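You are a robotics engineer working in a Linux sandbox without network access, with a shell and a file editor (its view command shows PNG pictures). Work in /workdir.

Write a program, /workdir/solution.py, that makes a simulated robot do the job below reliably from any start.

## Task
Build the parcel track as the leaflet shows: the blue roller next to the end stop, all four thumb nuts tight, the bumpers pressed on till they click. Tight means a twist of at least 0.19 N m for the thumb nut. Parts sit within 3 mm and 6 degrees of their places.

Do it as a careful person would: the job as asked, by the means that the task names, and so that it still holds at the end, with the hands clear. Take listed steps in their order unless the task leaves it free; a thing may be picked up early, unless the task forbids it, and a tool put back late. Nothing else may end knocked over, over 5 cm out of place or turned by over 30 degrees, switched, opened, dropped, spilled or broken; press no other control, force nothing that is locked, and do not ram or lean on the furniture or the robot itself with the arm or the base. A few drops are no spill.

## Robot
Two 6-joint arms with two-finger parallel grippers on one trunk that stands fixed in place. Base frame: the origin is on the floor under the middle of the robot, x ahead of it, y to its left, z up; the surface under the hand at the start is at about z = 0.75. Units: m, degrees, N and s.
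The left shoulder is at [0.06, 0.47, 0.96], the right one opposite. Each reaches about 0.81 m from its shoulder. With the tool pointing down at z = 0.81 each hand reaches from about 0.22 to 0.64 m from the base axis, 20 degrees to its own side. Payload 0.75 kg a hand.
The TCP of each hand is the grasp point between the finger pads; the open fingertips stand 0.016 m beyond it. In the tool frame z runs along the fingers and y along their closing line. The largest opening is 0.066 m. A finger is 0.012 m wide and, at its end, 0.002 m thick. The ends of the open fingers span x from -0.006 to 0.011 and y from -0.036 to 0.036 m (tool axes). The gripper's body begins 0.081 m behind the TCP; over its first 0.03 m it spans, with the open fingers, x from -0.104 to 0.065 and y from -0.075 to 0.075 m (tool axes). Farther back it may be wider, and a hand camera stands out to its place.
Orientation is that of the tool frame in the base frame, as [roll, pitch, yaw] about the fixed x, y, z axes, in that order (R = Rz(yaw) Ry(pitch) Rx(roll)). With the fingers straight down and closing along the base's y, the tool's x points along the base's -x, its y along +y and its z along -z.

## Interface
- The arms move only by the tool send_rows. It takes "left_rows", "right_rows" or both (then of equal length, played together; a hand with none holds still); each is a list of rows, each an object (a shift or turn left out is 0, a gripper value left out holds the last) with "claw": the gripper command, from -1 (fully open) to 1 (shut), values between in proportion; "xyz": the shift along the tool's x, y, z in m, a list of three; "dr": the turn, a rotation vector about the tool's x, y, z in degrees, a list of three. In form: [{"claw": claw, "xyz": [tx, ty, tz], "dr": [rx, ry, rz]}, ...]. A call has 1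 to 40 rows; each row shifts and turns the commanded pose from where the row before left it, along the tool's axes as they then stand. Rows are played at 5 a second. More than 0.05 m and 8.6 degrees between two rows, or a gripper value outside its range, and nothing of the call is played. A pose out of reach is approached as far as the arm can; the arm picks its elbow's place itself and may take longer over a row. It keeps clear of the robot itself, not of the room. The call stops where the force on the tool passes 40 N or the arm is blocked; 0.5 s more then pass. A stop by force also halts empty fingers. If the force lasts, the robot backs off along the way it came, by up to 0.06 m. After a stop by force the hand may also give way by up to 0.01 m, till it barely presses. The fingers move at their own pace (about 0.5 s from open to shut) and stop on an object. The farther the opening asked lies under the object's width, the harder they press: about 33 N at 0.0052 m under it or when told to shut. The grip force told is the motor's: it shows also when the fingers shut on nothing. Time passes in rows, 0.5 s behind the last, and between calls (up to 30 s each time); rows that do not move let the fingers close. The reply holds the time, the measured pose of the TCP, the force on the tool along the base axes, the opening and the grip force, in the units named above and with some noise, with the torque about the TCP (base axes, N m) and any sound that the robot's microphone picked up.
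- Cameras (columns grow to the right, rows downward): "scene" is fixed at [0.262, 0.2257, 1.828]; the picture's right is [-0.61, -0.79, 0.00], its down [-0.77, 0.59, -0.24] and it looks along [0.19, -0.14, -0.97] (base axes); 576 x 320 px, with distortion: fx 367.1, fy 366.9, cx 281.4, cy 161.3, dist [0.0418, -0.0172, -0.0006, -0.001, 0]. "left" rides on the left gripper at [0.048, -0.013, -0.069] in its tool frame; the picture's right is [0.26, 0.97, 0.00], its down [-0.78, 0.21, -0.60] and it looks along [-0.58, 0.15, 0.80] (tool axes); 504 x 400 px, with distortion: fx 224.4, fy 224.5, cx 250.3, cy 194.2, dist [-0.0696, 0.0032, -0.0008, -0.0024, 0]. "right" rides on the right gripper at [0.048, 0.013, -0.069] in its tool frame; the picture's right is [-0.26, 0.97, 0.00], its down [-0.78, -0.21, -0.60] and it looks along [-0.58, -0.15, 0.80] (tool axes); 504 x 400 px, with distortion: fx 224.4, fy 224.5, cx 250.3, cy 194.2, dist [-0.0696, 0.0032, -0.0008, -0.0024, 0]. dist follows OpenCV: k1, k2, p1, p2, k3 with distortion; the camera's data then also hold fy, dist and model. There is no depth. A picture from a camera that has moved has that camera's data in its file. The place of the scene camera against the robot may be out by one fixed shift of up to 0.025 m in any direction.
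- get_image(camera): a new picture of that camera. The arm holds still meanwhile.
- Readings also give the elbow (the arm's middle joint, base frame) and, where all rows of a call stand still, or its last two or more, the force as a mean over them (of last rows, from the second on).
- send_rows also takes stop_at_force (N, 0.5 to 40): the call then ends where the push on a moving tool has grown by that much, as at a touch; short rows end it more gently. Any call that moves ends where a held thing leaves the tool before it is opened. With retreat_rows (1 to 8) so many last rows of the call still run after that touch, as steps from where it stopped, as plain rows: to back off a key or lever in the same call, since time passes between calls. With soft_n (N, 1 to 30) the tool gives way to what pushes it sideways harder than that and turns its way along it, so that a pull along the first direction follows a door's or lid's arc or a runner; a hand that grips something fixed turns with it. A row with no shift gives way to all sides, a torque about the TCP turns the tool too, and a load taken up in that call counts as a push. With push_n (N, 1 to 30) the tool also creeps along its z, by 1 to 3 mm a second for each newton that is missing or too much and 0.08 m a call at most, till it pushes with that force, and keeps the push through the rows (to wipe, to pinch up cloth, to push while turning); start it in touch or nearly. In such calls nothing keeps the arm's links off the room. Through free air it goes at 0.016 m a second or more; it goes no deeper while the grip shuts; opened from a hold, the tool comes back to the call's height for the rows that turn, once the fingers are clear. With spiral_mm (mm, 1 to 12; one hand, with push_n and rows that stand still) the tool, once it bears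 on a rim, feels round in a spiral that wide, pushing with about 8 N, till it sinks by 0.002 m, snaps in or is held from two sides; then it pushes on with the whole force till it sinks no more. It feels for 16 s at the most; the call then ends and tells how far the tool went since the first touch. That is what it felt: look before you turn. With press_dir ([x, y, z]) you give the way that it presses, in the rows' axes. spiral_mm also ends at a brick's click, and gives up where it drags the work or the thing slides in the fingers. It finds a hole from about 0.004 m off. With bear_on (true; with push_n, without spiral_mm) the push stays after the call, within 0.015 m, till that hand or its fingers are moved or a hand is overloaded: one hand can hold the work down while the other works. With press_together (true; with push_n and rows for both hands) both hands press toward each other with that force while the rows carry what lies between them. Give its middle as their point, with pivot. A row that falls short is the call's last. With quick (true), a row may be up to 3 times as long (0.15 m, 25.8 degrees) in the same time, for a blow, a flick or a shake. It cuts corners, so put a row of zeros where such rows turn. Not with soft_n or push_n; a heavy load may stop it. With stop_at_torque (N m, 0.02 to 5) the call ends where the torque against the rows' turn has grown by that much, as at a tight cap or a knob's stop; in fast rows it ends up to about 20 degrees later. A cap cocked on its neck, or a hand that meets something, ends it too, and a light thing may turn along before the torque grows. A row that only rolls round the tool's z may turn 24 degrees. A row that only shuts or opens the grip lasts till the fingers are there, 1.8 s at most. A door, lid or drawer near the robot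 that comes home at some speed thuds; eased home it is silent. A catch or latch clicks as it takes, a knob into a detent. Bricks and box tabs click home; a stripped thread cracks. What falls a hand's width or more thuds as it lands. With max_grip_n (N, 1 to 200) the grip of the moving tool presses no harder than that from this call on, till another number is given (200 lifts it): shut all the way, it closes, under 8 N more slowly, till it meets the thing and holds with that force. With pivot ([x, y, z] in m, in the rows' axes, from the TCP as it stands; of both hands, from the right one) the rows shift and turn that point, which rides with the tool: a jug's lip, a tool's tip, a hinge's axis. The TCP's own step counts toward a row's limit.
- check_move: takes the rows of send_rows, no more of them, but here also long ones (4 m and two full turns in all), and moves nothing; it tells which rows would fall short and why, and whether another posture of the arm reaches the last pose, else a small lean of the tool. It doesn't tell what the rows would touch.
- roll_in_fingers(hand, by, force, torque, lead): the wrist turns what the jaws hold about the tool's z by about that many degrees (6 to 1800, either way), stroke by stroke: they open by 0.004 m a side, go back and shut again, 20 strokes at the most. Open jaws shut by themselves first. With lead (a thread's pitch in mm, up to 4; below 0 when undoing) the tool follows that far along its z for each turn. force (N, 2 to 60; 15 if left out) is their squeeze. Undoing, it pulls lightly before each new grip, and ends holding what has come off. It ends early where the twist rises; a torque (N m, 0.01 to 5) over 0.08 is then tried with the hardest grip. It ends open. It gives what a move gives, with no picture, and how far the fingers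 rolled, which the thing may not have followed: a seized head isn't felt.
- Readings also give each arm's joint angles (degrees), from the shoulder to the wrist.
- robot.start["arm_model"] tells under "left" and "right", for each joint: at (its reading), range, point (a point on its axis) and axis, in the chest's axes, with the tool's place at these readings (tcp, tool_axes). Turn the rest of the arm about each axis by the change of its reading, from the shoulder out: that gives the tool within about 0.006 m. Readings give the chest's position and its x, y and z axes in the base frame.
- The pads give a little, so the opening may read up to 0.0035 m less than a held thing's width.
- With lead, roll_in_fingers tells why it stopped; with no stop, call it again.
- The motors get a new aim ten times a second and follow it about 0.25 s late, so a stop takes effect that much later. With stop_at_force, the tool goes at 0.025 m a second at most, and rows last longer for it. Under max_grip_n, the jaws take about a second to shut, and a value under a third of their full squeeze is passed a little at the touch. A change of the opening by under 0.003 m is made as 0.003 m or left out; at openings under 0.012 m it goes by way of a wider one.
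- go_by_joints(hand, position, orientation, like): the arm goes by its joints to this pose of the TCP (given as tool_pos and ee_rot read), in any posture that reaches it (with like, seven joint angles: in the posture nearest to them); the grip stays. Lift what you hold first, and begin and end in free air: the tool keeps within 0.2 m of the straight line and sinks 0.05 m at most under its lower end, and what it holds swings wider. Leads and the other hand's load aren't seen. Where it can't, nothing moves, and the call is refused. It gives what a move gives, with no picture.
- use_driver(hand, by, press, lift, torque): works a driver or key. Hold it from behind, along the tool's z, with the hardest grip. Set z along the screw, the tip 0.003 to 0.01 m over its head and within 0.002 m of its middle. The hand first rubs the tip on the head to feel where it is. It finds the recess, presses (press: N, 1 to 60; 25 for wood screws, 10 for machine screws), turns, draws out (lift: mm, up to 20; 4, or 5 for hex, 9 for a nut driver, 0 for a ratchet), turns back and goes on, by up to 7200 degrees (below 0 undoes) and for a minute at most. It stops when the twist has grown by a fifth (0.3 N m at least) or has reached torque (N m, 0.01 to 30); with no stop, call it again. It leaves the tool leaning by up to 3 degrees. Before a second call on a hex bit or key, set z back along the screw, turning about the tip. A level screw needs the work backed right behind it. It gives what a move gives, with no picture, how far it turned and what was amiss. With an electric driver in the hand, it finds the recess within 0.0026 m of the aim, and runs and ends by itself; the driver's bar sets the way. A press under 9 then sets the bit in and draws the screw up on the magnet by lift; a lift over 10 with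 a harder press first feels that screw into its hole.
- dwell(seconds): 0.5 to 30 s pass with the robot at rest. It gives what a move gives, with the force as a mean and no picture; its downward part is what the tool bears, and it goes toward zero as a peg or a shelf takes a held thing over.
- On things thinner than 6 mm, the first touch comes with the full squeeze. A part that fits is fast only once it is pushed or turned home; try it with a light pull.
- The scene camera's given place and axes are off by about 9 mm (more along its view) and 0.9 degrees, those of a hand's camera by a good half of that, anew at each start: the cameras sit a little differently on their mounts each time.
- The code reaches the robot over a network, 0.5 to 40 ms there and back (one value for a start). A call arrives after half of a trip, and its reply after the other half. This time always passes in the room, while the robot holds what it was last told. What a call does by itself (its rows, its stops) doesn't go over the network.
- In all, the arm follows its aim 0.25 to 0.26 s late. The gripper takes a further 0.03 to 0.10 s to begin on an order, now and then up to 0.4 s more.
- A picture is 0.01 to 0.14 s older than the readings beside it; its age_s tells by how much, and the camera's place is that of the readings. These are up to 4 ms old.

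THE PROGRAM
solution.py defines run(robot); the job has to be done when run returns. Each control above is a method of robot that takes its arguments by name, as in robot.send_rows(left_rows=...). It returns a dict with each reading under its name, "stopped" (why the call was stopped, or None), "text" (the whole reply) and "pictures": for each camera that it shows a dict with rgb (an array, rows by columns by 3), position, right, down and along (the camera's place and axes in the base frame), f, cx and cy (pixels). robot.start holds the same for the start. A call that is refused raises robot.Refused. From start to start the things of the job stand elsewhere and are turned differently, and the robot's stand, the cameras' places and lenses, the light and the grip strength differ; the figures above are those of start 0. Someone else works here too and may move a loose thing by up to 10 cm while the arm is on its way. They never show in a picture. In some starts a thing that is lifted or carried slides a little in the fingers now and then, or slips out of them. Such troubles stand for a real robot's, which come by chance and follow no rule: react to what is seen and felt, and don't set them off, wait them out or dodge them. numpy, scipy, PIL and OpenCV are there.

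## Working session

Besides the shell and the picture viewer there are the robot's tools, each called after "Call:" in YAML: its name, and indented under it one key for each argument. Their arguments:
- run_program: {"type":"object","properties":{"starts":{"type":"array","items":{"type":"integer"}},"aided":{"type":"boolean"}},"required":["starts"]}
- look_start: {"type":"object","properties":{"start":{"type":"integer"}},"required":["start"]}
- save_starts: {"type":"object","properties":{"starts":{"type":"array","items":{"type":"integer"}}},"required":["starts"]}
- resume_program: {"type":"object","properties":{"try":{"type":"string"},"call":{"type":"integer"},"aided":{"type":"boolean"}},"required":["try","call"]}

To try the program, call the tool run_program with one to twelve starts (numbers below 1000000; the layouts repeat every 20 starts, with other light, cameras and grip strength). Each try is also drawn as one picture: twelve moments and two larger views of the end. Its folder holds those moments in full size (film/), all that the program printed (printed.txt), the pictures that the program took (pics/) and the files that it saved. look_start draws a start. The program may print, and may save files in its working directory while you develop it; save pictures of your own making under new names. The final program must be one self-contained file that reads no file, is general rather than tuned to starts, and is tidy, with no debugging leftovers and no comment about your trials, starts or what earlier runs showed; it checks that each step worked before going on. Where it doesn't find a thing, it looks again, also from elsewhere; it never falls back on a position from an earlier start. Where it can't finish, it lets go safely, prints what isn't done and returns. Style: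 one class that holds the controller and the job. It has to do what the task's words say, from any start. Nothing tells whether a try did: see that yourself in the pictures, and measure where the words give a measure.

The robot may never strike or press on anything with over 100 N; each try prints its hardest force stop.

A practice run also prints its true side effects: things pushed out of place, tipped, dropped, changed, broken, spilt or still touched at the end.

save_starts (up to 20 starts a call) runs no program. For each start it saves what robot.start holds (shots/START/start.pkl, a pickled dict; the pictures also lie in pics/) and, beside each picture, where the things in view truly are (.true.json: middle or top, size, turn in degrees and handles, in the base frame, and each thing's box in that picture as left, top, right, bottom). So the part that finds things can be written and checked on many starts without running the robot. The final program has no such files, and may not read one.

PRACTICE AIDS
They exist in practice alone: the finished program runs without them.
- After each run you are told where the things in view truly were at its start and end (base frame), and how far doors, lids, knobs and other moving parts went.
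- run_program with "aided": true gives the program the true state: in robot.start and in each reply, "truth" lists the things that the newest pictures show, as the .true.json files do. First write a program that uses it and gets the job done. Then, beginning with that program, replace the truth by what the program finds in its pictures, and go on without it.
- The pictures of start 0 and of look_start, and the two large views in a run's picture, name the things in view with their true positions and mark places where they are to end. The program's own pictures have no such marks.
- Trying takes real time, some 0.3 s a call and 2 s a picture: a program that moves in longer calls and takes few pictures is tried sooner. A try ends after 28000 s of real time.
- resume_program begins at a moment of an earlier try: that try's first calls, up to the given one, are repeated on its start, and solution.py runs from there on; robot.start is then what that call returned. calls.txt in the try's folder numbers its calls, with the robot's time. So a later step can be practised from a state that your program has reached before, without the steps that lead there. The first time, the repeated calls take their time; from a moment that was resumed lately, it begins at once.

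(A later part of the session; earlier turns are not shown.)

```bash
cd /workdir && cut -d' ' -f3- runs/012_start11/log.txt | cut -c1-160 | head -50
```

```text
far rows
 -0.10  0.58  0.13 -0.30  0.12 -0.07 | 2.3 0.0 2.5
 -0.17  0.66  0.22  0.12  0.39 -0.29 | -9.6 -0.8 -3.4
 -0.02  0.34  0.27 -0.11 -0.17 -0.00 | -0.2 0.5 2.4
  0.04  0.39  0.35 -0.29 -0.08  0.14 | 0.8 0.2 3.1
 -0.04  0.36  0.26  0.09 -0.08 -0.09 | 1.0 0.7 2.5
 -0.00  0.27  0.44  0.07 -0.18  0.02 | -1.9 -0.8 0.5
 -0.07  0.02  1.20 -0.41 -0.35  0.12 | 2.4 -0.5 3.2
 -0.28  0.29  0.54  0.18  0.02 -0.36 | 2.3 -0.2 3.4
 -0.16  0.14  0.78 -0.29 -0.31 -0.07 | 0.0 0.5 2.8
far rows again
  0.12  0.41  0.20 -0.40  0.13  0.32 | 0.6 0.3 2.5
 -0.22 -0.10  1.08  0.06 -0.26 -0.19 | 0.7 0.2 2.3
 -0.03  0.12  0.85  0.10 -0.21  0.04 | -1.4 -0.2 0.6
  0.18  0.49  0.35 -0.19  0.04  0.21 | -4.8 1.1 -1.9
  0.05  0.73 -0.25 -0.59  0.13  0.14 | -2.9 0.1 0.5
  0.19  0.71 -0.35 -0.18  0.19 -0.09 | 0.3 -0.6 1.1
 -0.06  0.55  0.03 -0.03  0.02 -0.07 | 0.8 -0.6 1.3
 -0.09  0.47  0.25  0.01 -0.07 -0.07 | -4.7 -0.9 0.2
 -0.07  0.61  0.15  0.13  0.20 -0.16 | -5.9 0.0 -1.5
far jump
 -0.26  0.32  0.26  0.01 -0.10 -0.17 | 0.0 -0.6 1.8
 -0.19  0.28  0.33  0.01 -0.30 -0.31 | -1.1 0.1 1.6
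 -0.13  0.29  0.27 -0.10 -0.14  0.13 | -2.0 -0.3 0.8
 -0.22  0.35  0.32  0.10 -0.11 -0.45 | 0.1 0.3 1.8
 -0.10  0.26  0.51 -0.01 -0.19  0.02 | 1.1 0.7 2.2
 -0.15  0.41  0.17 -0.00 -0.17  0.03 | -1.9 0.2 1.0
 -0.10  0.18  0.62 -0.11 -0.41 -0.38 | -0.3 0.0 2.3
 -0.18  0.40  0.15  0.02 -0.11 -0.36 | -2.1 -0.2 1.3
 -0.20  0.63 -0.24  0.02  0.50 -0.37 | -3.1 -0.6 0.2
far rows+tiny
 -0.15  0.45  0.36 -0.29  0.05  0.06 | -4.8 0.2 -0.8
 -0.02  0.37  0.72 -0.28 -0.10  0.24 | -1.4 0.1 0.9
 -0.02  0.37  0.83 -0.32 -0.21  0.20 | 3.8 -0.8 3.7
 -0.04  0.45  0.51 -0.09  0.20  0.10 | -9.2 -1.4 -2.9
 -0.23  0.37  0.84  0.18 -0.30 -0.28 | 4.2 0.9 2.9
 -0.20  0.38  0.88  0.20 -0.16 -0.20 | -10.4 -0.3 -2.7
 -0.03  0.50  0.74 -0.10 -0.28  0.06 | 3.1 -0.4 2.6
 -0.15  0.30  0.68 -0.01  0.03 -0.08 | 3.1 0.1 2.4
 -0.09  0.37  0.64 -0.21  0.01 -0.09 | 0.3 0.6 0.9
near rows
 -0.20  0.11  0.13  0.21  0.01 -0.55 | 0.6 -0.4 2.4
  0.05  0.22  0.07 -0.34 -0.07  0.21 | 0.6 -0.1 1.8
 -0.27 -0.01  0.53  0.01 -0.17 -0.28 | 0.2 0.0 1.5
 -0.19  0.04  0.58 -0.08 -0.47 -0.38 | 0.0 0.3 0.5
 -0.04  0.14  0.30 -0.10 -0.18  0.10 | -0.1 -0.6 2.5
 -0.19  0.22  0.25 -0.21 -0.35 -0.28 | 0.5 -0.3 0.8
  0.00  0.34  0.01 -0.10 -0.00  0.23 | -1.4 -0.8 0.9
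 -0.12  0.25  0.15 -0.13 -0.41 -0.09 | -0.1 -0.8 2.0
  0.09  0.25  0.27 -0.12 -0.14  0.31 | -1.5 -0.1 1.3
```

```bash
cd /workdir && ls && wc -l src/* && cat src/a_geom.py src/b_arm.py src/d_parts.py
```

```text
ba.py
crop.py
dev.py
dev2.py
dev3.py
e1.py
e2.py
e3.py
e4.py
e5.py
ed.py
fake.py
geo.py
lg.sh
lib0.py
mk.sh
mont.py
pics
runs
shots
solution.py
src
start0
t1.py
t10.py
t11.py
t12.py
t13.py
t14.py
t15.py
t16.py
t17.py
t2.py
t20.py
t21.py
t22.py
t23.py
t24.py
t25.py
t26.py
t27.py
t3.py
t4.py
t5.py
t6.py
t7.py
t8.py
t9.py
v
   71 src/a_geom.py
   89 src/b_arm.py
  342 src/c_vision.py
  100 src/d_parts.py
  389 src/e_core.py
  302 src/f_job.py
   68 src/x_dev.py
 1361 total
import itertools

import cv2
import numpy as np
from scipy.linalg import block_diag
from scipy.spatial import ConvexHull
from scipy.spatial.transform import Rotation

EX, EY, EZ = np.eye(3)


# ---------------------------------------------------------------- rigid motions

def unit(v):
    return np.asarray(v, float) / np.linalg.norm(v)


def turn(axis, degrees):
    return Rotation.from_rotvec(unit(axis) * np.radians(degrees)).as_matrix()


def pose(position=(0, 0, 0), rotation=None):
    T = np.eye(4)
    T[:3, 3] = position
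    if rotation is not None:
        T[:3, :3] = rotation
    return T


def inverse(T):
    return pose(-T[:3, :3].T @ T[:3, 3], T[:3, :3].T)


def carry(T, points):
    return np.asarray(points, float) @ T[:3, :3].T + T[:3, 3]


def rotvec(R):
    return Rotation.from_matrix(R).as_rotvec()


def motion(twist, centre=(0, 0, 0)):
    """The motion that turns by twist[3:] (rad) about centre and then shifts by twist[:3]."""
    R = Rotation.from_rotvec(twist[3:]).as_matrix()
    return pose(twist[:3] + np.asarray(centre) - R @ np.asarray(centre), R)


def difference(A, B):
    """The twist about B's origin that takes pose B to pose A."""
    return np.r_[A[:3, 3] - B[:3, 3], rotvec(A[:3, :3] @ B[:3, :3].T)]


def lever(arm):
    """Maps a twist about one point to the same twist about a point that lies arm away."""
    L = np.eye(6)
    L[:3, 3:] = np.cross(np.eye(3), arm).T
    return L


def raised(T, height):
    return pose((0, 0, height)) @ T


def spread(mm, degrees, axes=np.eye(3)):
    """Covariance of a twist from its standard deviations along and about the given axes."""
    C = np.zeros((6, 6))
    C[:3, :3] = axes @ np.diag((np.ones(3) * mm / 1000) ** 2) @ axes.T
    C[3:, 3:] = axes @ np.diag(np.radians(np.ones(3) * degrees) ** 2) @ axes.T
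    return C


# ---------------------------------------------------------------- arm

HANDS = ("left", "right")
SIDE = {"left": 1, "right": -1}
SENSE = {"left": np.array([-1, 1, 1, -1, 1, -1]), "right": np.ones(6)}
UPPER_ARM, FOREARM, WRIST = np.array([0.05955, 0, 0.3]), 0.3, 0.1998
REACH = 0.6015
DOWN = np.diag([-1.0, 1.0, -1.0])
JOINT_RANGE = np.radians([[-100, -60, 14, -150, 10, -168], [100, 68, 160, 150, 120, 168]])
STIFFNESS = np.array([100, 265, 227, 20, 40, 15.0])
DEAD_ZONE = np.radians([0.03, 0.03, 0.05, 0.1, 0.07, 0.15])


def other(hand):
    return HANDS[hand == HANDS[0]]


def shoulder(hand):
    return pose((0.06, 0.47 * SIDE[hand], 0.96))


def about_y(angle):
    c, s = np.cos(angle), np.sin(angle)
    return np.array([[c, 0, s], [0, 1, 0], [-s, 0, c]])


def about_z(angle):
    c, s = np.cos(angle), np.sin(angle)
    return np.array([[c, -s, 0], [s, c, 0], [0, 0, 1]])


def chain(q):
    """The tool's pose from the shoulder, and the twist that each joint gives it."""
    upper = about_z(q[0]) @ about_y(q[1])
    fore = upper @ about_y(q[2]) @ about_z(q[3])
    tool = fore @ about_y(q[4]) @ about_z(q[5])
    elbow = upper @ UPPER_ARM
    wrist = elbow + FOREARM * fore[:, 2]
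    tip = wrist + WRIST * tool[:, 2]
    axes = np.array([EZ, upper[:, 1], upper[:, 1], fore[:, 2], fore[:, 1], tool[:, 2]])
    levers = np.array([tip, tip, tip - elbow, tip - wrist, tip - wrist, tip - wrist])
    return pose(tip, tool), np.vstack([np.cross(axes, levers).T, axes.T])


def joints_for(T):
    """Joint angles for a tool pose given from the shoulder, elbow up; None where it is out of reach."""
    w = T[:3, 3] - WRIST * T[:3, 2]
    upper, crook = np.linalg.norm(UPPER_ARM), np.arctan2(UPPER_ARM[0], UPPER_ARM[2])
    cosine = (w @ w - upper ** 2 - FOREARM ** 2) / (2 * upper * FOREARM)
    if w @ w > REACH ** 2 or cosine < -1:
        return None
    bend = np.arccos(cosine)
    waist = np.arctan2(w[1], w[0])
    lift = np.arctan2(np.hypot(w[0], w[1]), w[2]) - np.arctan2(FOREARM * np.sin(bend), upper + FOREARM * cosine)
    M = (about_z(waist) @ about_y(lift + bend)).T @ T[:3, :3]
    return np.array([waist, lift - crook, bend + crook, np.arctan2(M[1, 2], M[0, 2]),
                     np.arccos(np.clip(M[2, 2], -1, 1)), np.arctan2(M[2, 1], -M[2, 0])])


def friction_band(q):
    """How far each joint rests from its command after moving up (first row) and down (second row)."""
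    radius = np.hypot(0.05955, 0.3) * np.sin(q[1] + 0.196) + FOREARM * np.sin(q[1] + q[2])
    return np.radians([[-0.2, 0.1, -0.25, -0.3, -0.45, -0.4], [0.2, 4.2 * radius, 1.15, 0.3, 0.5, 0.4]])


def finger(side, opening):
    """One finger in the tool's frame; only the sharp outline near its tip counts as edges."""
    def placed(mm):
        return np.array(mm, float) / 1000 * (1, side, 1) + (0, side * opening / 2, 0)

    heel, toe, back = (-2.2, 0, 16), (7.1, 0, 16), (7.1, 3.1, 16)
    wedge = polyhedron(placed([heel, toe, back, (-2.2, 2, 16), (-25.5, 6.35, -50), (-25.5, 18, -50),
                               (15.65, 20.3, -25), (15.65, 5, -25), (12, 7, -50), (12, 24, -50)]), "robot", edges=False)
    lines = [placed(line) for line in ((heel, (-16.2, 3.8, -23.6)), (heel, toe), (back, (13.9, 16.9, -16.8)))]
    wedge["points"] = np.vstack([np.linspace(a, b, n)[1:-1] for (a, b), n in zip(lines, (42, 14, 42))])
    wedge["tangents"] = np.vstack([[unit(b - a)] * n for (a, b), n in zip(lines, (40, 12, 40))])
    section = ((15.65, -25), (21.5, -42), (24, -50), (21, -58), (12, -85), (-24, -85), (-28, -58), (-25.5, -50))
    root = polyhedron(placed([(x, y, z) for x, z in section for y in (2 - z / 11, 20.3 if z > -30 else 27)]),
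                      "robot", edges=False)
    return [wedge, root]


def palm():
    """Finger rail, motor housing, hand camera and the block opposite it, in the tool's frame."""
    spans = [((-32, 28), (-75, 75), (-125, -81)), ((-36, 32), (-40, 40), (-200, -125)),
             ((30, 66), (-28, 28), (-105, -66)), ((-104, -36), (-27, 27), (-145, -81))]
    return [box(*(np.array(span) / 1000), "robot", edges=False) for span in spans]


# ---------------------------------------------------------------- the kit

# Colours of each material's top and flank in a picture whose mat is as bright as given here.
PAINT = dict(mat=((100, 114, 110), (73, 76, 73)), table=((150, 142, 105), (100, 95, 70)),
             wood=((140, 110, 70), (95, 75, 48)), robot=((35, 35, 35), (30, 30, 30)),
             rail=((145, 153, 156), (65, 72, 73)), floor=((69, 75, 78), (32, 37, 36)),
             chrome=((190, 192, 192), (135, 138, 138)),
             steel=((185, 190, 190), (135, 140, 140)), peg=((130, 136, 134), (93, 97, 95)),
             black=((35, 38, 38), (35, 38, 38)), blue=((63, 107, 175), (38, 62, 100)),
             guide=((200, 170, 60), (125, 105, 35)), hole=((60, 50, 15), (60, 50, 15)),
             nut=((47, 49, 51), (25, 29, 28)), bore=((11, 12, 13), (11, 12, 13)),
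             bumper=((204, 104, 47), (126, 64, 28)), stop=((170, 66, 57), (115, 42, 35)))

# The frame's origin is its middle at the height of the rails' tops; x runs across it and y along it.
MAT_TOP, RAIL_TOP = 0.758, 0.804
RAIL_X, STUD_Y, PEG_Y, STOP_Y = 0.076, 0.115, 0.184, -0.182
SLOT_Y = 0.046 * np.arange(3, -4, -1)
STUD_TOP, PEG_TOP, FLOOR = 0.0235, 0.017, -0.0365


def frame_solids():
    bottom, groove = MAT_TOP - RAIL_TOP, -0.012
    solids = [box((-0.068, 0.068), (-0.2, 0.2), (bottom, FLOOR), "floor")]
    for x in (-RAIL_X, RAIL_X):
        xs = (x - 0.008, x + 0.008)
        solids.append(box(xs, (STOP_Y + 0.005, 0.2), (bottom, groove), "rail"))
        solids.append(box(xs, (-0.2, STOP_Y - 0.005), (bottom, 0), "rail"))
        sides = [[(0.2, groove), (0.2, 0)]]
        for y in SLOT_Y:
            sides += [[(y + s * 0.0047, groove), (y + s * 0.0047, -0.004), (y + s * 0.0063, 0)] for s in (1, -1)]
        sides.append([(STOP_Y + 0.005, groove), (STOP_Y + 0.005, 0)])
        solids += [polyhedron([(a, b, c) for a in xs for b, c in first + second], "rail")
                   for first, second in zip(sides[::2], sides[1::2])]
        solids += [cylinder((x, y, 0), (x, y, STUD_TOP), 0.0025, "steel", step=0.0015) for y in (-STUD_Y, STUD_Y)]
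        solids.append(cylinder((x, PEG_Y, 0), (x, PEG_Y, PEG_TOP), 0.0037, "peg", rims=(0,), step=0.0015))
    return solids


def bench_solids():
    """Mat, table and the ledge behind them, in the frame's axes."""
    top = MAT_TOP - RAIL_TOP
    return [box((-0.275, 0.124), (-0.44, 0.44), (top - 0.008, top), "mat", edges=False),
            box((-0.29, 0.6), (-0.8, 0.8), (top - 0.05, top - 0.008), "table", edges=False),
            box((0.124, 0.133), (-0.44, 0.44), (top, top + 0.026), "wood", edges=False)]


def roller_solids(paint):
    return [cylinder((-0.064, 0, 0), (0.064, 0, 0), 0.013, paint, step=0.002),
            cylinder((-0.0655, 0, 0), (0.0655, 0, 0), 0.0098, "black", sides=False, step=0.001),
            cylinder((-0.0822, 0, 0), (0.0822, 0, 0), 0.0039, "chrome", step=0.0015)]


def bore(x, top, radius, paint):
    return cylinder((x, 0, top - 0.002), (x, 0, top + 0.00005), radius, paint, rims=(1,), sides=False, step=0.001)


# Each part has its origin in its middle, its length along x and its width, between the fingers, along y.
KINDS = dict(
    steel=dict(solids=roller_solids("chrome"), count=6, size=(0.166, 0.026, 0.026), spins=EX),
    blue=dict(solids=roller_solids("blue"), count=1, size=(0.166, 0.026, 0.026), spins=EX),
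    stop=dict(solids=[box((-0.083, 0.083), (-0.003, 0.003), (-0.031, 0.031), "stop")],
              count=1, size=(0.166, 0.006, 0.062), spins=None),
    guide=dict(solids=[box((-0.155, 0.155), (-0.0075, 0.0075), (-0.007, 0.007), "guide")]
               + [bore(x, 0.007, 0.0037, "hole") for x in (-STUD_Y, STUD_Y)],
               count=2, size=(0.31, 0.015, 0.014), spins=None),
    nut=dict(solids=[cylinder((0, 0, -0.0025), (0, 0, 0.009), 0.0126, "nut", step=0.0015),
                     cylinder((0, 0, -0.009), (0, 0, -0.0025), 0.008, "nut", rims=(), sides=False),
                     bore(0, 0.009, 0.0032, "bore")],
             count=4, size=(0.025, 0.025, 0.018), spins=EZ),
    bumper=dict(solids=[cylinder((0, 0, -0.011), (0, 0, 0.011), 0.0126, "bumper", step=0.0015)],
                count=2, size=(0.025, 0.025, 0.022), spins=EZ))


def variants(kind, step=1.0):
    """Turns that leave a part looking the same and that a grasp may make use of."""
    if kind in ("nut", "bumper"):
        return [pose(rotation=turn(EZ, a)) for a in np.arange(0, 360, 10 * step)]
    rolls = np.arange(-36, 37, 4 * step) if kind in ("steel", "blue") else [0]
    return [pose(rotation=turn(EZ, a) @ turn(EX, b)) for a in (0, 180) for b in rolls]


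def grasp(kind, lean, offset=0.0, roll=0.0):
    """The tool's pose on a part: leaning along it, offset from its middle and rolled about its length."""
    height, depth, lowest = dict(steel=(0, 0.007, -0.008), blue=(0, 0.007, -0.008), stop=(0.021, 0.008, 0.011),
                                 guide=(0, 0.005, -0.0045), nut=(0.003, 0.007, -0.005),
                                 bumper=(0.002, 0.008, -0.006))[kind]
    if roll:
        depth, lowest = 0.008, -1
    R = turn(EY, -lean) @ DOWN
    T = pose((offset, 0, height) - R @ (0.0025, 0, 0.016 - depth), R)
    T[2, 3] += max(0, lowest - carry(T, [(-0.0022, 0, 0.016), (0.0071, 0, 0.016)])[:, 2].min())
    return pose(rotation=turn(EX, roll)) @ T


def level(T, kind):
    """The pose of a part that lies flat, with the heading and place that T has."""
    heading = np.arctan2(T[1, 0], T[0, 0]) if kind not in ("nut", "bumper") else 0.0
    return pose(T[:3, 3], about_z(heading))
```

```bash
cd /workdir && cat src/e_core.py
```

```text
# ---------------------------------------------------------------- controller and job

SLACK = np.radians([0.1, 0.15, 0.2, 0.35, 0.3, 0.35])
SLIP, SHOVE = spread((5, 0.5, 4), (1, 8, 1)), spread((6, 6, 0.2), (0.2, 0.2, 5))
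CELL, MARGINS = 0.0015, (0.0015, 0.003, 0.006, 0.012)
MAP_CORNER, MAP_SHAPE = np.array([0.0, -0.75]), (680, 1000)


class ParcelTrack:
    """Builds the parcel track.

    One Kalman filter holds the errors of both arms and of all cameras together with the poses of the frame and
    the parts; every picture is matched against the parts' edges and refines it. The arms are driven joint by
    joint with their friction allowed for. A step that fails raises RuntimeError."""

    def __init__(self, robot):
        self.robot = robot
        self.bodies, self.cov = {}, np.zeros((0, 0))
        self.q, self.aim, self.opening, self.claw, self.mount = {}, {}, {}, {}, {}
        self.bias = {hand: np.zeros((2, 6)) for hand in HANDS}
        self.held = dict.fromkeys(HANDS)
        self.heard = ""
        self.bench = bench_solids()
        self.finger_skin, self.palm_skin = skin(finger(1, 0), 0.0035), skin(palm(), 0.008)
        self.read(robot.start)
        for hand in HANDS:
            given = make_view(robot.start["pictures"][hand])["given"]
            self.mount[hand] = inverse(self.reading(robot.start, hand)) @ given
            self.add(hand + " base", None, shoulder(hand), spread(2, 0.3))
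            self.add(hand, hand + " base", None, np.diag(np.r_[np.radians([1.5, 1.5, 1.5, 3, 2, 3.5]), SLACK] ** 2), offset=np.zeros(12))
            self.add(hand + " camera", hand, self.mount[hand], spread(4.5, 0.4))
            self.claw[hand] = -1.0
        self.add("scene camera", None, make_view(robot.start["pictures"]["scene"])["given"], spread(12, 0.8))

    # ------------------------------------------------------------ where things are

    def add(self, name, parent, T, cov, **more):
        span = slice(len(self.cov), len(self.cov) + len(cov))
        self.cov = block_diag(self.cov, cov)
        self.bodies[name] = dict(parent=parent, pose=T, span=span, **more)

    def put(self, name, parent, T, mm, degrees, axes=np.eye(3)):
        """Forget what was known of a part; it is now at T on parent, give or take so much along the axes."""
        body, P = self.bodies[name], self.where(parent)
        cov = spread(mm, degrees, P[:3, :3].T @ axes)
        spins = KINDS[body["kind"]]["spins"]
        if spins is not None:
            axis = P[:3, :3].T @ T[:3, :3] @ spins
            keep = block_diag(np.eye(3), np.eye(3) - np.outer(axis, axis))
            cov = keep @ cov @ keep
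        self.cov[body["span"]] = self.cov[:, body["span"]] = 0
        self.cov[body["span"], body["span"]] = cov
        body.update(parent=parent, pose=inverse(P) @ T)

    def locate(self, name):
        """A body's pose in the room, and how the filter's errors move it."""
        if name is None:
            return np.eye(4), np.zeros((6, len(self.cov)))
        body = self.bodies[name]
        P, G = self.locate(body["parent"])
        local, own = body["pose"], np.eye(6)
        if name in HANDS:
            local, J = chain(self.q[name] + self.offset(name))
            own = np.hstack([J, J])
        T = P @ local
        G = lever(T[:3, 3] - P[:3, 3]) @ G
        G[:, body["span"]] += block_diag(P[:3, :3], P[:3, :3]) @ own
        return T, G

    def where(self, name):
        return self.locate(name)[0]

    def offset(self, hand):
        return self.bodies[hand]["offset"].reshape(2, 6).sum(0)

    def tool_at(self, hand, q):
        return self.bodies[hand + " base"]["pose"] @ chain(q + self.offset(hand))[0]

    def solve(self, hand, T):
        """The joint readings at which the tool truly is at T, or None."""
        q = joints_for(inverse(self.bodies[hand + " base"]["pose"]) @ T)
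        if q is not None:
            q = q - self.offset(hand)
            if (q > JOINT_RANGE[0]).all() and (q < JOINT_RANGE[1]).all():
                return q

    def parts(self, *kinds):
        return [name for name, body in self.bodies.items()
                if body.get("kind") in (kinds or KINDS) and not body.get("lost")]

    def things(self, without=()):
        names = [name for name in ["frame"] * ("frame" in self.bodies) + self.parts() if name not in without]
        return [(self.bodies[name]["solids"], self.where(name)) for name in names]

    def gripper(self, hand):
        return finger(1, self.opening[hand]) + finger(-1, self.opening[hand]) + palm()

    # ------------------------------------------------------------ seeing

    def picture(self, eye):
        """A new picture, with a mask over what the grippers hide."""
        view = make_view(self.robot.get_image(camera=eye)["pictures"][eye])
        if eye in HANDS:
            self.follow(eye, self.q[eye], view["given"] @ inverse(self.mount[eye]))
        view.update(name=eye + " camera", robot=np.zeros(view["rgb"].shape[:2], np.uint8),
                    grippers=[(self.gripper(hand), self.where(hand)) for hand in HANDS])
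        to_camera = inverse(self.where(view["name"]))
        for solids, T in view["grippers"]:
            for solid in solids:
                corners = carry(to_camera @ T, solid["hull"])
                if (corners[:, 2] > 0.004).all() or len(solid["hull"]) > 8:
                    pixels = project(view, corners[corners[:, 2] > 0.004])
                    if len(pixels) > 2:
                        cv2.fillConvexPoly(view["robot"], cv2.convexHull(np.clip(pixels, -9000, 9000).astype(np.int32)), 1)
        view["robot"] = cv2.dilate(view["robot"], disc(4))
        return view

    def measure(self, view, name, least=0.4, doubt=None, solids=None, others=None):
        """Match a body's edges in a picture and let the filter learn from it; tells the share that matched.

        doubt is the covariance of a slip or shove, which is believed only where it explains more edges."""
        (camera, Gc), (T, Gt), body = self.locate(view["name"]), self.locate(name), self.bodies[name]
        H, span = Gt - lever(T[:3, 3] - camera[:3, 3]) @ Gc, body["span"]
        prior = H @ self.cov @ H.T + spread(0.15, 0.05)
        view.pop("blind", None)
        if others is None:
            others = self.things([name]) + [(self.bench, self.where("frame"))] + view["grippers"]
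            if body["parent"] not in HANDS:
                view["blind"] = view["robot"]
        targets, shifted = [(solids or body["solids"], T)], False
        fit = align(view, camera, targets, others, T[:3, 3], prior)
        if doubt is not None:
            wide = prior + H[:, span] @ doubt @ H[:, span].T
            rival = align(view, camera, targets, others, T[:3, 3], wide)
            shifted = rival["share"] > fit["share"] + 0.12 and rival["count"] > fit["count"] + 6
            fit, prior = (rival, wide) if shifted else (fit, prior)
        view["fit"] = dict(fit, shifted=shifted)
        if fit["share"] < least or fit["count"] < 14:
            return 0.0
        if shifted:
            self.cov[span, span] += doubt
        gain = self.cov @ H.T @ np.linalg.inv(prior)
        after = np.linalg.inv(np.linalg.inv(prior) + fit["information"])
        self.cov -= gain @ (prior - after) @ gain.T
        self.cov = (self.cov + self.cov.T) / 2
        change = gain @ fit["twist"]
        for body in self.bodies.values():
            if "offset" in body:
                body["offset"] += change[body["span"]]
            else:
                body["pose"] = motion(change[body["span"]], body["pose"][:3, 3]) @ body["pose"]
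        return fit["share"]

    def look(self, eye, *names):
        """Take a picture and measure the frame and the named parts in it; tells whether all these parts showed."""
        view = self.picture(eye)
        self.measure(view, "frame")
        return all([self.measure(view, name, doubt=SLIP if name in self.held.values() else SHOVE) for name in names])

    # ------------------------------------------------------------ moving

    @staticmethod
    def reading(reply, hand):
        return pose(reply[hand + "_tool_pos"],
                    Rotation.from_euler("xyz", reply[hand + "_ee_rot"], degrees=True).as_matrix())

    def follow(self, hand, q, T):
        """Take over joint readings, sharpened by the finer reading T of the tool's pose."""
        tool, J = chain(q)
        weight = np.array([1 / 0.00012] * 3 + [1 / 0.0007] * 3)
        miss = difference(inverse(shoulder(hand)) @ T, tool)
        q = q + np.linalg.lstsq(np.vstack([J * weight[:, None], np.eye(6) / 0.0007]),
                                np.r_[miss * weight, np.zeros(6)], rcond=None)[0]
        if hand in self.bodies:
            body = self.bodies[hand]
            slack = slice(body["span"].start + 6, body["span"].stop)
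            fade = np.exp(-np.linalg.norm(q - self.q[hand]) / np.radians(40))
            body["offset"][6:] *= fade
            self.cov[slack] *= fade
            self.cov[:, slack] *= fade
            self.cov[slack, slack] += (1 - fade ** 2) * np.diag(SLACK ** 2)
        self.q[hand] = q

    def read(self, reply):
        for hand in HANDS:
            q = np.radians(np.delete(reply[hand + "_joint angles"], 2)) * SENSE[hand]
            self.follow(hand, q, self.reading(reply, hand))
            self.opening[hand] = reply[hand + "_opening"]
        self.last = reply
        self.heard += reply["text"].lower()

    def band(self, hand, q):
        return friction_band(q) + self.bias[hand]

    def jump(self, hand, q):
        """Go by joints, which also tells anew what the arm is commanded to."""
        aim = q - self.band(hand, q).mean(0)
        T = shoulder(hand) @ chain(aim)[0]
        self.read(self.robot.go_by_joints(
            hand=hand, position=T[:3, 3].tolist(), like=np.insert(np.degrees(aim) * SENSE[hand], 2, 0).tolist(),
            orientation=Rotation.from_matrix(T[:3, :3]).as_euler("xyz", degrees=True).tolist()))
        self.aim[hand] = aim

    def send(self, hand, aims, claws=None, **options):
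        """Play joint commands as rows, one or more for each."""
        rows, reached = [], []
        aim, T = self.aim[hand], chain(self.aim[hand])[0]
        for goal, claw in zip(aims, claws or [None] * len(aims)):
            whole = difference(chain(goal)[0], T)
            n = int(max(np.linalg.norm(whole[:3]) / 0.044, np.linalg.norm(whole[3:]) / 0.14)) + 1
            for aim in np.linspace(aim, goal, n + 1)[1:]:
                before, T = T, chain(aim)[0]
                step = inverse(before) @ T
                self.claw[hand] = self.claw[hand] if claw is None else claw
                rows.append(dict(xyz=step[:3, 3].tolist(), dr=np.degrees(rotvec(step[:3, :3])).tolist(),
                                 claw=float(self.claw[hand])))
                reached.append(aim)
        for first in range(0, len(rows), 40):
            self.read(self.robot.send_rows(**{hand + "_rows": rows[first:first + 40]}, **options))
            self.aim[hand] = reached[:first + 40][-1]
            if self.last["stopped"]:
                why = self.last["stopped"]
                self.jump(hand, self.q[hand])
                raise RuntimeError(f"the {hand} arm was stopped: {why}")

    def lead(self, hand, path, start=None, aim=None):
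        """Commands that drag the joints along a path against their friction, and the way each moved last."""
        at = self.q[hand] if start is None else start
        aim, way, aims = self.aim[hand] if aim is None else aim, np.zeros(6), []
        for q in path:
            moves = np.abs(q - at) > DEAD_ZONE
            turned = np.where(moves, np.sign(q - at), way)
            low, high = self.band(hand, q)
            lag = np.where(turned > 0, low, high)
            ready = np.where(turned != way, at - lag, aim)
            if len(path) > 1 and not aims and np.abs(ready - aim).max() > 0.004:
                aims.append(ready)
            at, way = np.where(moves, q, at), turned
            aim = np.where(way != 0, at - lag, aim)
            aims.append(aim)
        return aims, way

    def drive(self, hand, path, free=True, claw=None):
        """Follow a path of joint readings; in free air, learn the friction from where the joints end."""
        aims, way = self.lead(hand, path)
        self.send(hand, aims + aims[-1:], [claw] * (len(aims) + 1))
        if free:
            miss = (self.q[hand] - path[-1]) * (way != 0)
            self.bias[hand] += miss * np.where(way > 0, [[0.85], [0.25]], [[0.25], [0.85]])
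            self.bias[hand] = np.clip(self.bias[hand], -0.02, 0.02)

    def line(self, hand, A, B, step):
        """Joint readings along the straight way from pose A to pose B."""
        twist = difference(B, A)
        n = int(max(np.linalg.norm(twist[:3]), 0.2 * np.linalg.norm(twist[3:])) / step) + 1
        path = [self.solve(hand, motion(twist * s, A[:3, 3]) @ A) for s in np.arange(1, n + 1) / n]
        if path[-1] is None:
            raise RuntimeError(f"the {hand} arm cannot reach there")
        return [q for q in path if q is not None]

    def glide(self, hand, T, step=0.008, free=True, claw=None):
        self.drive(hand, self.line(hand, self.where(hand), T, step), free, claw)

    def miss(self, hand, T, span=0.06):
        twist = difference(T, self.where(hand))
        return np.linalg.norm(twist * (1, 1, 0.4, span, span, span))

    def settle(self, hand, T, tolerance=0.0006, span=0.06, tries=4):
        """Correct the tool's pose till it is at T; span is how far from the tool that matters."""
        for _ in range(tries):
            if self.miss(hand, T, span) < tolerance:
                return True
            self.glide(hand, T, 0.005)
        return self.miss(hand, T, span) < tolerance

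    def pressing(self, hand, q, force, torque=(0, 0, 0)):
        """The command with which an arm that is blocked at q bears on its work with a force."""
        give = chain(q)[1].T @ np.r_[force, torque] / STIFFNESS
        low, high = self.band(hand, q)
        return q - (low + high) / 2 + (high - low) / 2 * np.clip(give / 0.003, -1, 1) + give

    def press(self, hand, T, newtons, rows=4):
        q = self.line(hand, T, T, 1)[0]
        aims = list(np.linspace(self.aim[hand], self.pressing(hand, q, -newtons * EZ), rows + 1)[1:])
        self.send(hand, aims + aims[-1:])

    def relax(self, hand):
        """Stop bearing on anything, without moving."""
        self.send(hand, [self.pressing(hand, self.q[hand], np.zeros(3))] * 2)

    def jaws(self, hand, opening, **options):
        claw = float(np.clip(1 - opening / 0.033, -1, 1))
        self.send(hand, [self.aim[hand]] * 3, [claw] * 3, **options)

    # ------------------------------------------------------------ keeping clear

    def relief(self, without=()):
        """Height maps of all that stands on the bench, grown by each of the margins."""
        without = [*without, *self.held.values()]
        behind = MAP_CORNER[0] + CELL * np.arange(MAP_SHAPE[0]) - self.where("frame")[0, 3]
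        profile = np.interp(behind, [0.121, 0.122, 0.151, 0.153, 0.175, 0.28], [0, 0.027, 0.027, 0.105, 0.105, 0.4])
        heights = np.repeat(MAT_TOP + profile[:, None], MAP_SHAPE[1], 1).astype(np.float32)
        for solids, T in self.things(without):
            for solid in solids:
                cells = (carry(T, solid["hull"])[:, :2] - MAP_CORNER) / CELL
                (i, j), (k, m) = np.clip([cells.min(0), cells.max(0) + 2], 0, MAP_SHAPE).astype(int)
                spots = np.moveaxis(np.mgrid[i:k, j:m], 0, -1).reshape(-1, 2) * CELL + MAP_CORNER
                eye = np.r_[T[:2, 3], 100.0]
                rays = np.c_[spots - eye[:2], np.full(len(spots), RAIL_TOP - 100)] / (100 - RAIL_TOP)
                tops = 100 - cast([([solid], T)], eye, rays)[0].reshape(k - i, m - j)
                heights[i:k, j:m] = np.maximum(heights[i:k, j:m], tops)
        return np.stack([cv2.dilate(heights, disc(round(margin / CELL))) + margin for margin in MARGINS], -1)

    @staticmethod
    def intrusion(relief, points):
        """How deep the points reach into each margin."""
        i, j = np.clip(np.round((points[:, :2] - MAP_CORNER) / CELL).astype(int), 0, np.subtract(MAP_SHAPE, 1)).T
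        return np.maximum(relief[i, j] - points[:, 2:], 0).max(0)

    def fingers_skin(self, opening):
        one = self.finger_skin + (0, opening / 2, 0)
        return np.vstack([one, one * (1, -1, 1)])

    def effort(self, hand, T, relief=None, opening=0.066):
        """How awkward a tool pose is: stretched arm, strained wrist, tight space. Infinite where it won't do."""
        q = self.solve(hand, T)
        if q is None:
            return np.inf
        bend, roll, pitch, twist = np.degrees(q[2:] + self.offset(hand)[2:]) - (11.2, 0, 0, 0)
        if bend < 19 or pitch < 16 or abs(twist) > 160 or abs(roll) > 135:
            return np.inf
        cost = (max(0, 45 - bend) / 18) ** 2 + (max(0, 40 - pitch) / 15) ** 2 + (twist / 140) ** 6 + (roll / 110) ** 4
        if relief is not None:
            tips = self.intrusion(relief, carry(T, self.fingers_skin(opening)))
            body = self.intrusion(relief, carry(T, self.palm_skin))
            if tips[0] > 0.0005 or body[1] > 0:
                return np.inf
            cost += np.minimum(tips / 0.003, 1) @ (0, 2, 0.4, 0) + np.minimum(body / 0.005, 1) @ (0, 0, 3, 1)
        return cost

    def travel(self, hand, T, claw=None):
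        """Take the tool to T over everything in between, no higher than need be."""
        goal = self.solve(hand, T)
        if goal is None:
            raise RuntimeError(f"the {hand} arm cannot reach there")
        start, relief, name = self.where(hand), self.relief(), self.held[hand]
        cloud = [self.fingers_skin(self.opening[hand])[::2], self.palm_skin]
        if name:
            cloud.append(carry(self.bodies[name]["pose"], skin(self.bodies[name]["solids"], 0.005)))
        elif claw is not None:
            cloud.append(self.fingers_skin(0.033 * (1 - claw))[::2])
        cloud = np.vstack(cloud)

        def above(A, height):
            A = raised(A, max(0, height - A[2, 3]))
            inward = unit((shoulder(hand)[:3, 3] - A[:3, 3] + WRIST * A[:3, 2]) * (1, 1, 0))
            for shift in np.arange(0, 0.1, 0.004):
                q = self.solve(hand, pose(shift * inward) @ A)
                if q is not None:
                    return q

        def sweep(a, b):
            poses = [self.tool_at(hand, q) for q in np.linspace(a, b, 7)]
            size = sum(max(np.linalg.norm(d[:3]) / 0.03, np.linalg.norm(d[3:]) / 0.1)
                       for d in map(difference, poses[1:], poses))
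            n = int(1.15 * size) + 2
            return [a + (b - a) * (s - np.sin(2 * np.pi * s) / 12) for s in np.arange(1, n + 1) / n]

        for height in min(start[2, 3], T[2, 3]) + np.arange(0, 0.3, 0.012):
            first, second = above(start, height), above(T, height)
            if first is None or second is None:
                continue
            depth = np.array([self.intrusion(relief, carry(self.tool_at(hand, q), cloud))
                              for q in np.linspace(first, second, 2 * len(sweep(first, second)) + 1)])
            short = np.abs(second - first).max() < 0.12
            if not depth[:, 2 if short else 3].any():
                corners = [self.q[hand], first, second, goal]
                legs = [sweep(a, b) for a, b in zip(corners, corners[1:]) if np.abs(b - a).max() > 0.002]
                path = [q for leg in legs for q in leg + leg[-1:]] + [goal]
                return self.drive(hand, path, claw=claw)
        raise RuntimeError(f"the {hand} arm finds no free way")

    def home(self, hand):
        return pose((0.3, 0.56 * SIDE[hand], 0.95), turn(EZ, 15 * SIDE[hand]) @ DOWN)

    def park(self, hand):
        if np.linalg.norm(self.where(hand)[:3, 3] - self.home(hand)[:3, 3]) > 0.05:
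            self.travel(hand, self.home(hand))
```

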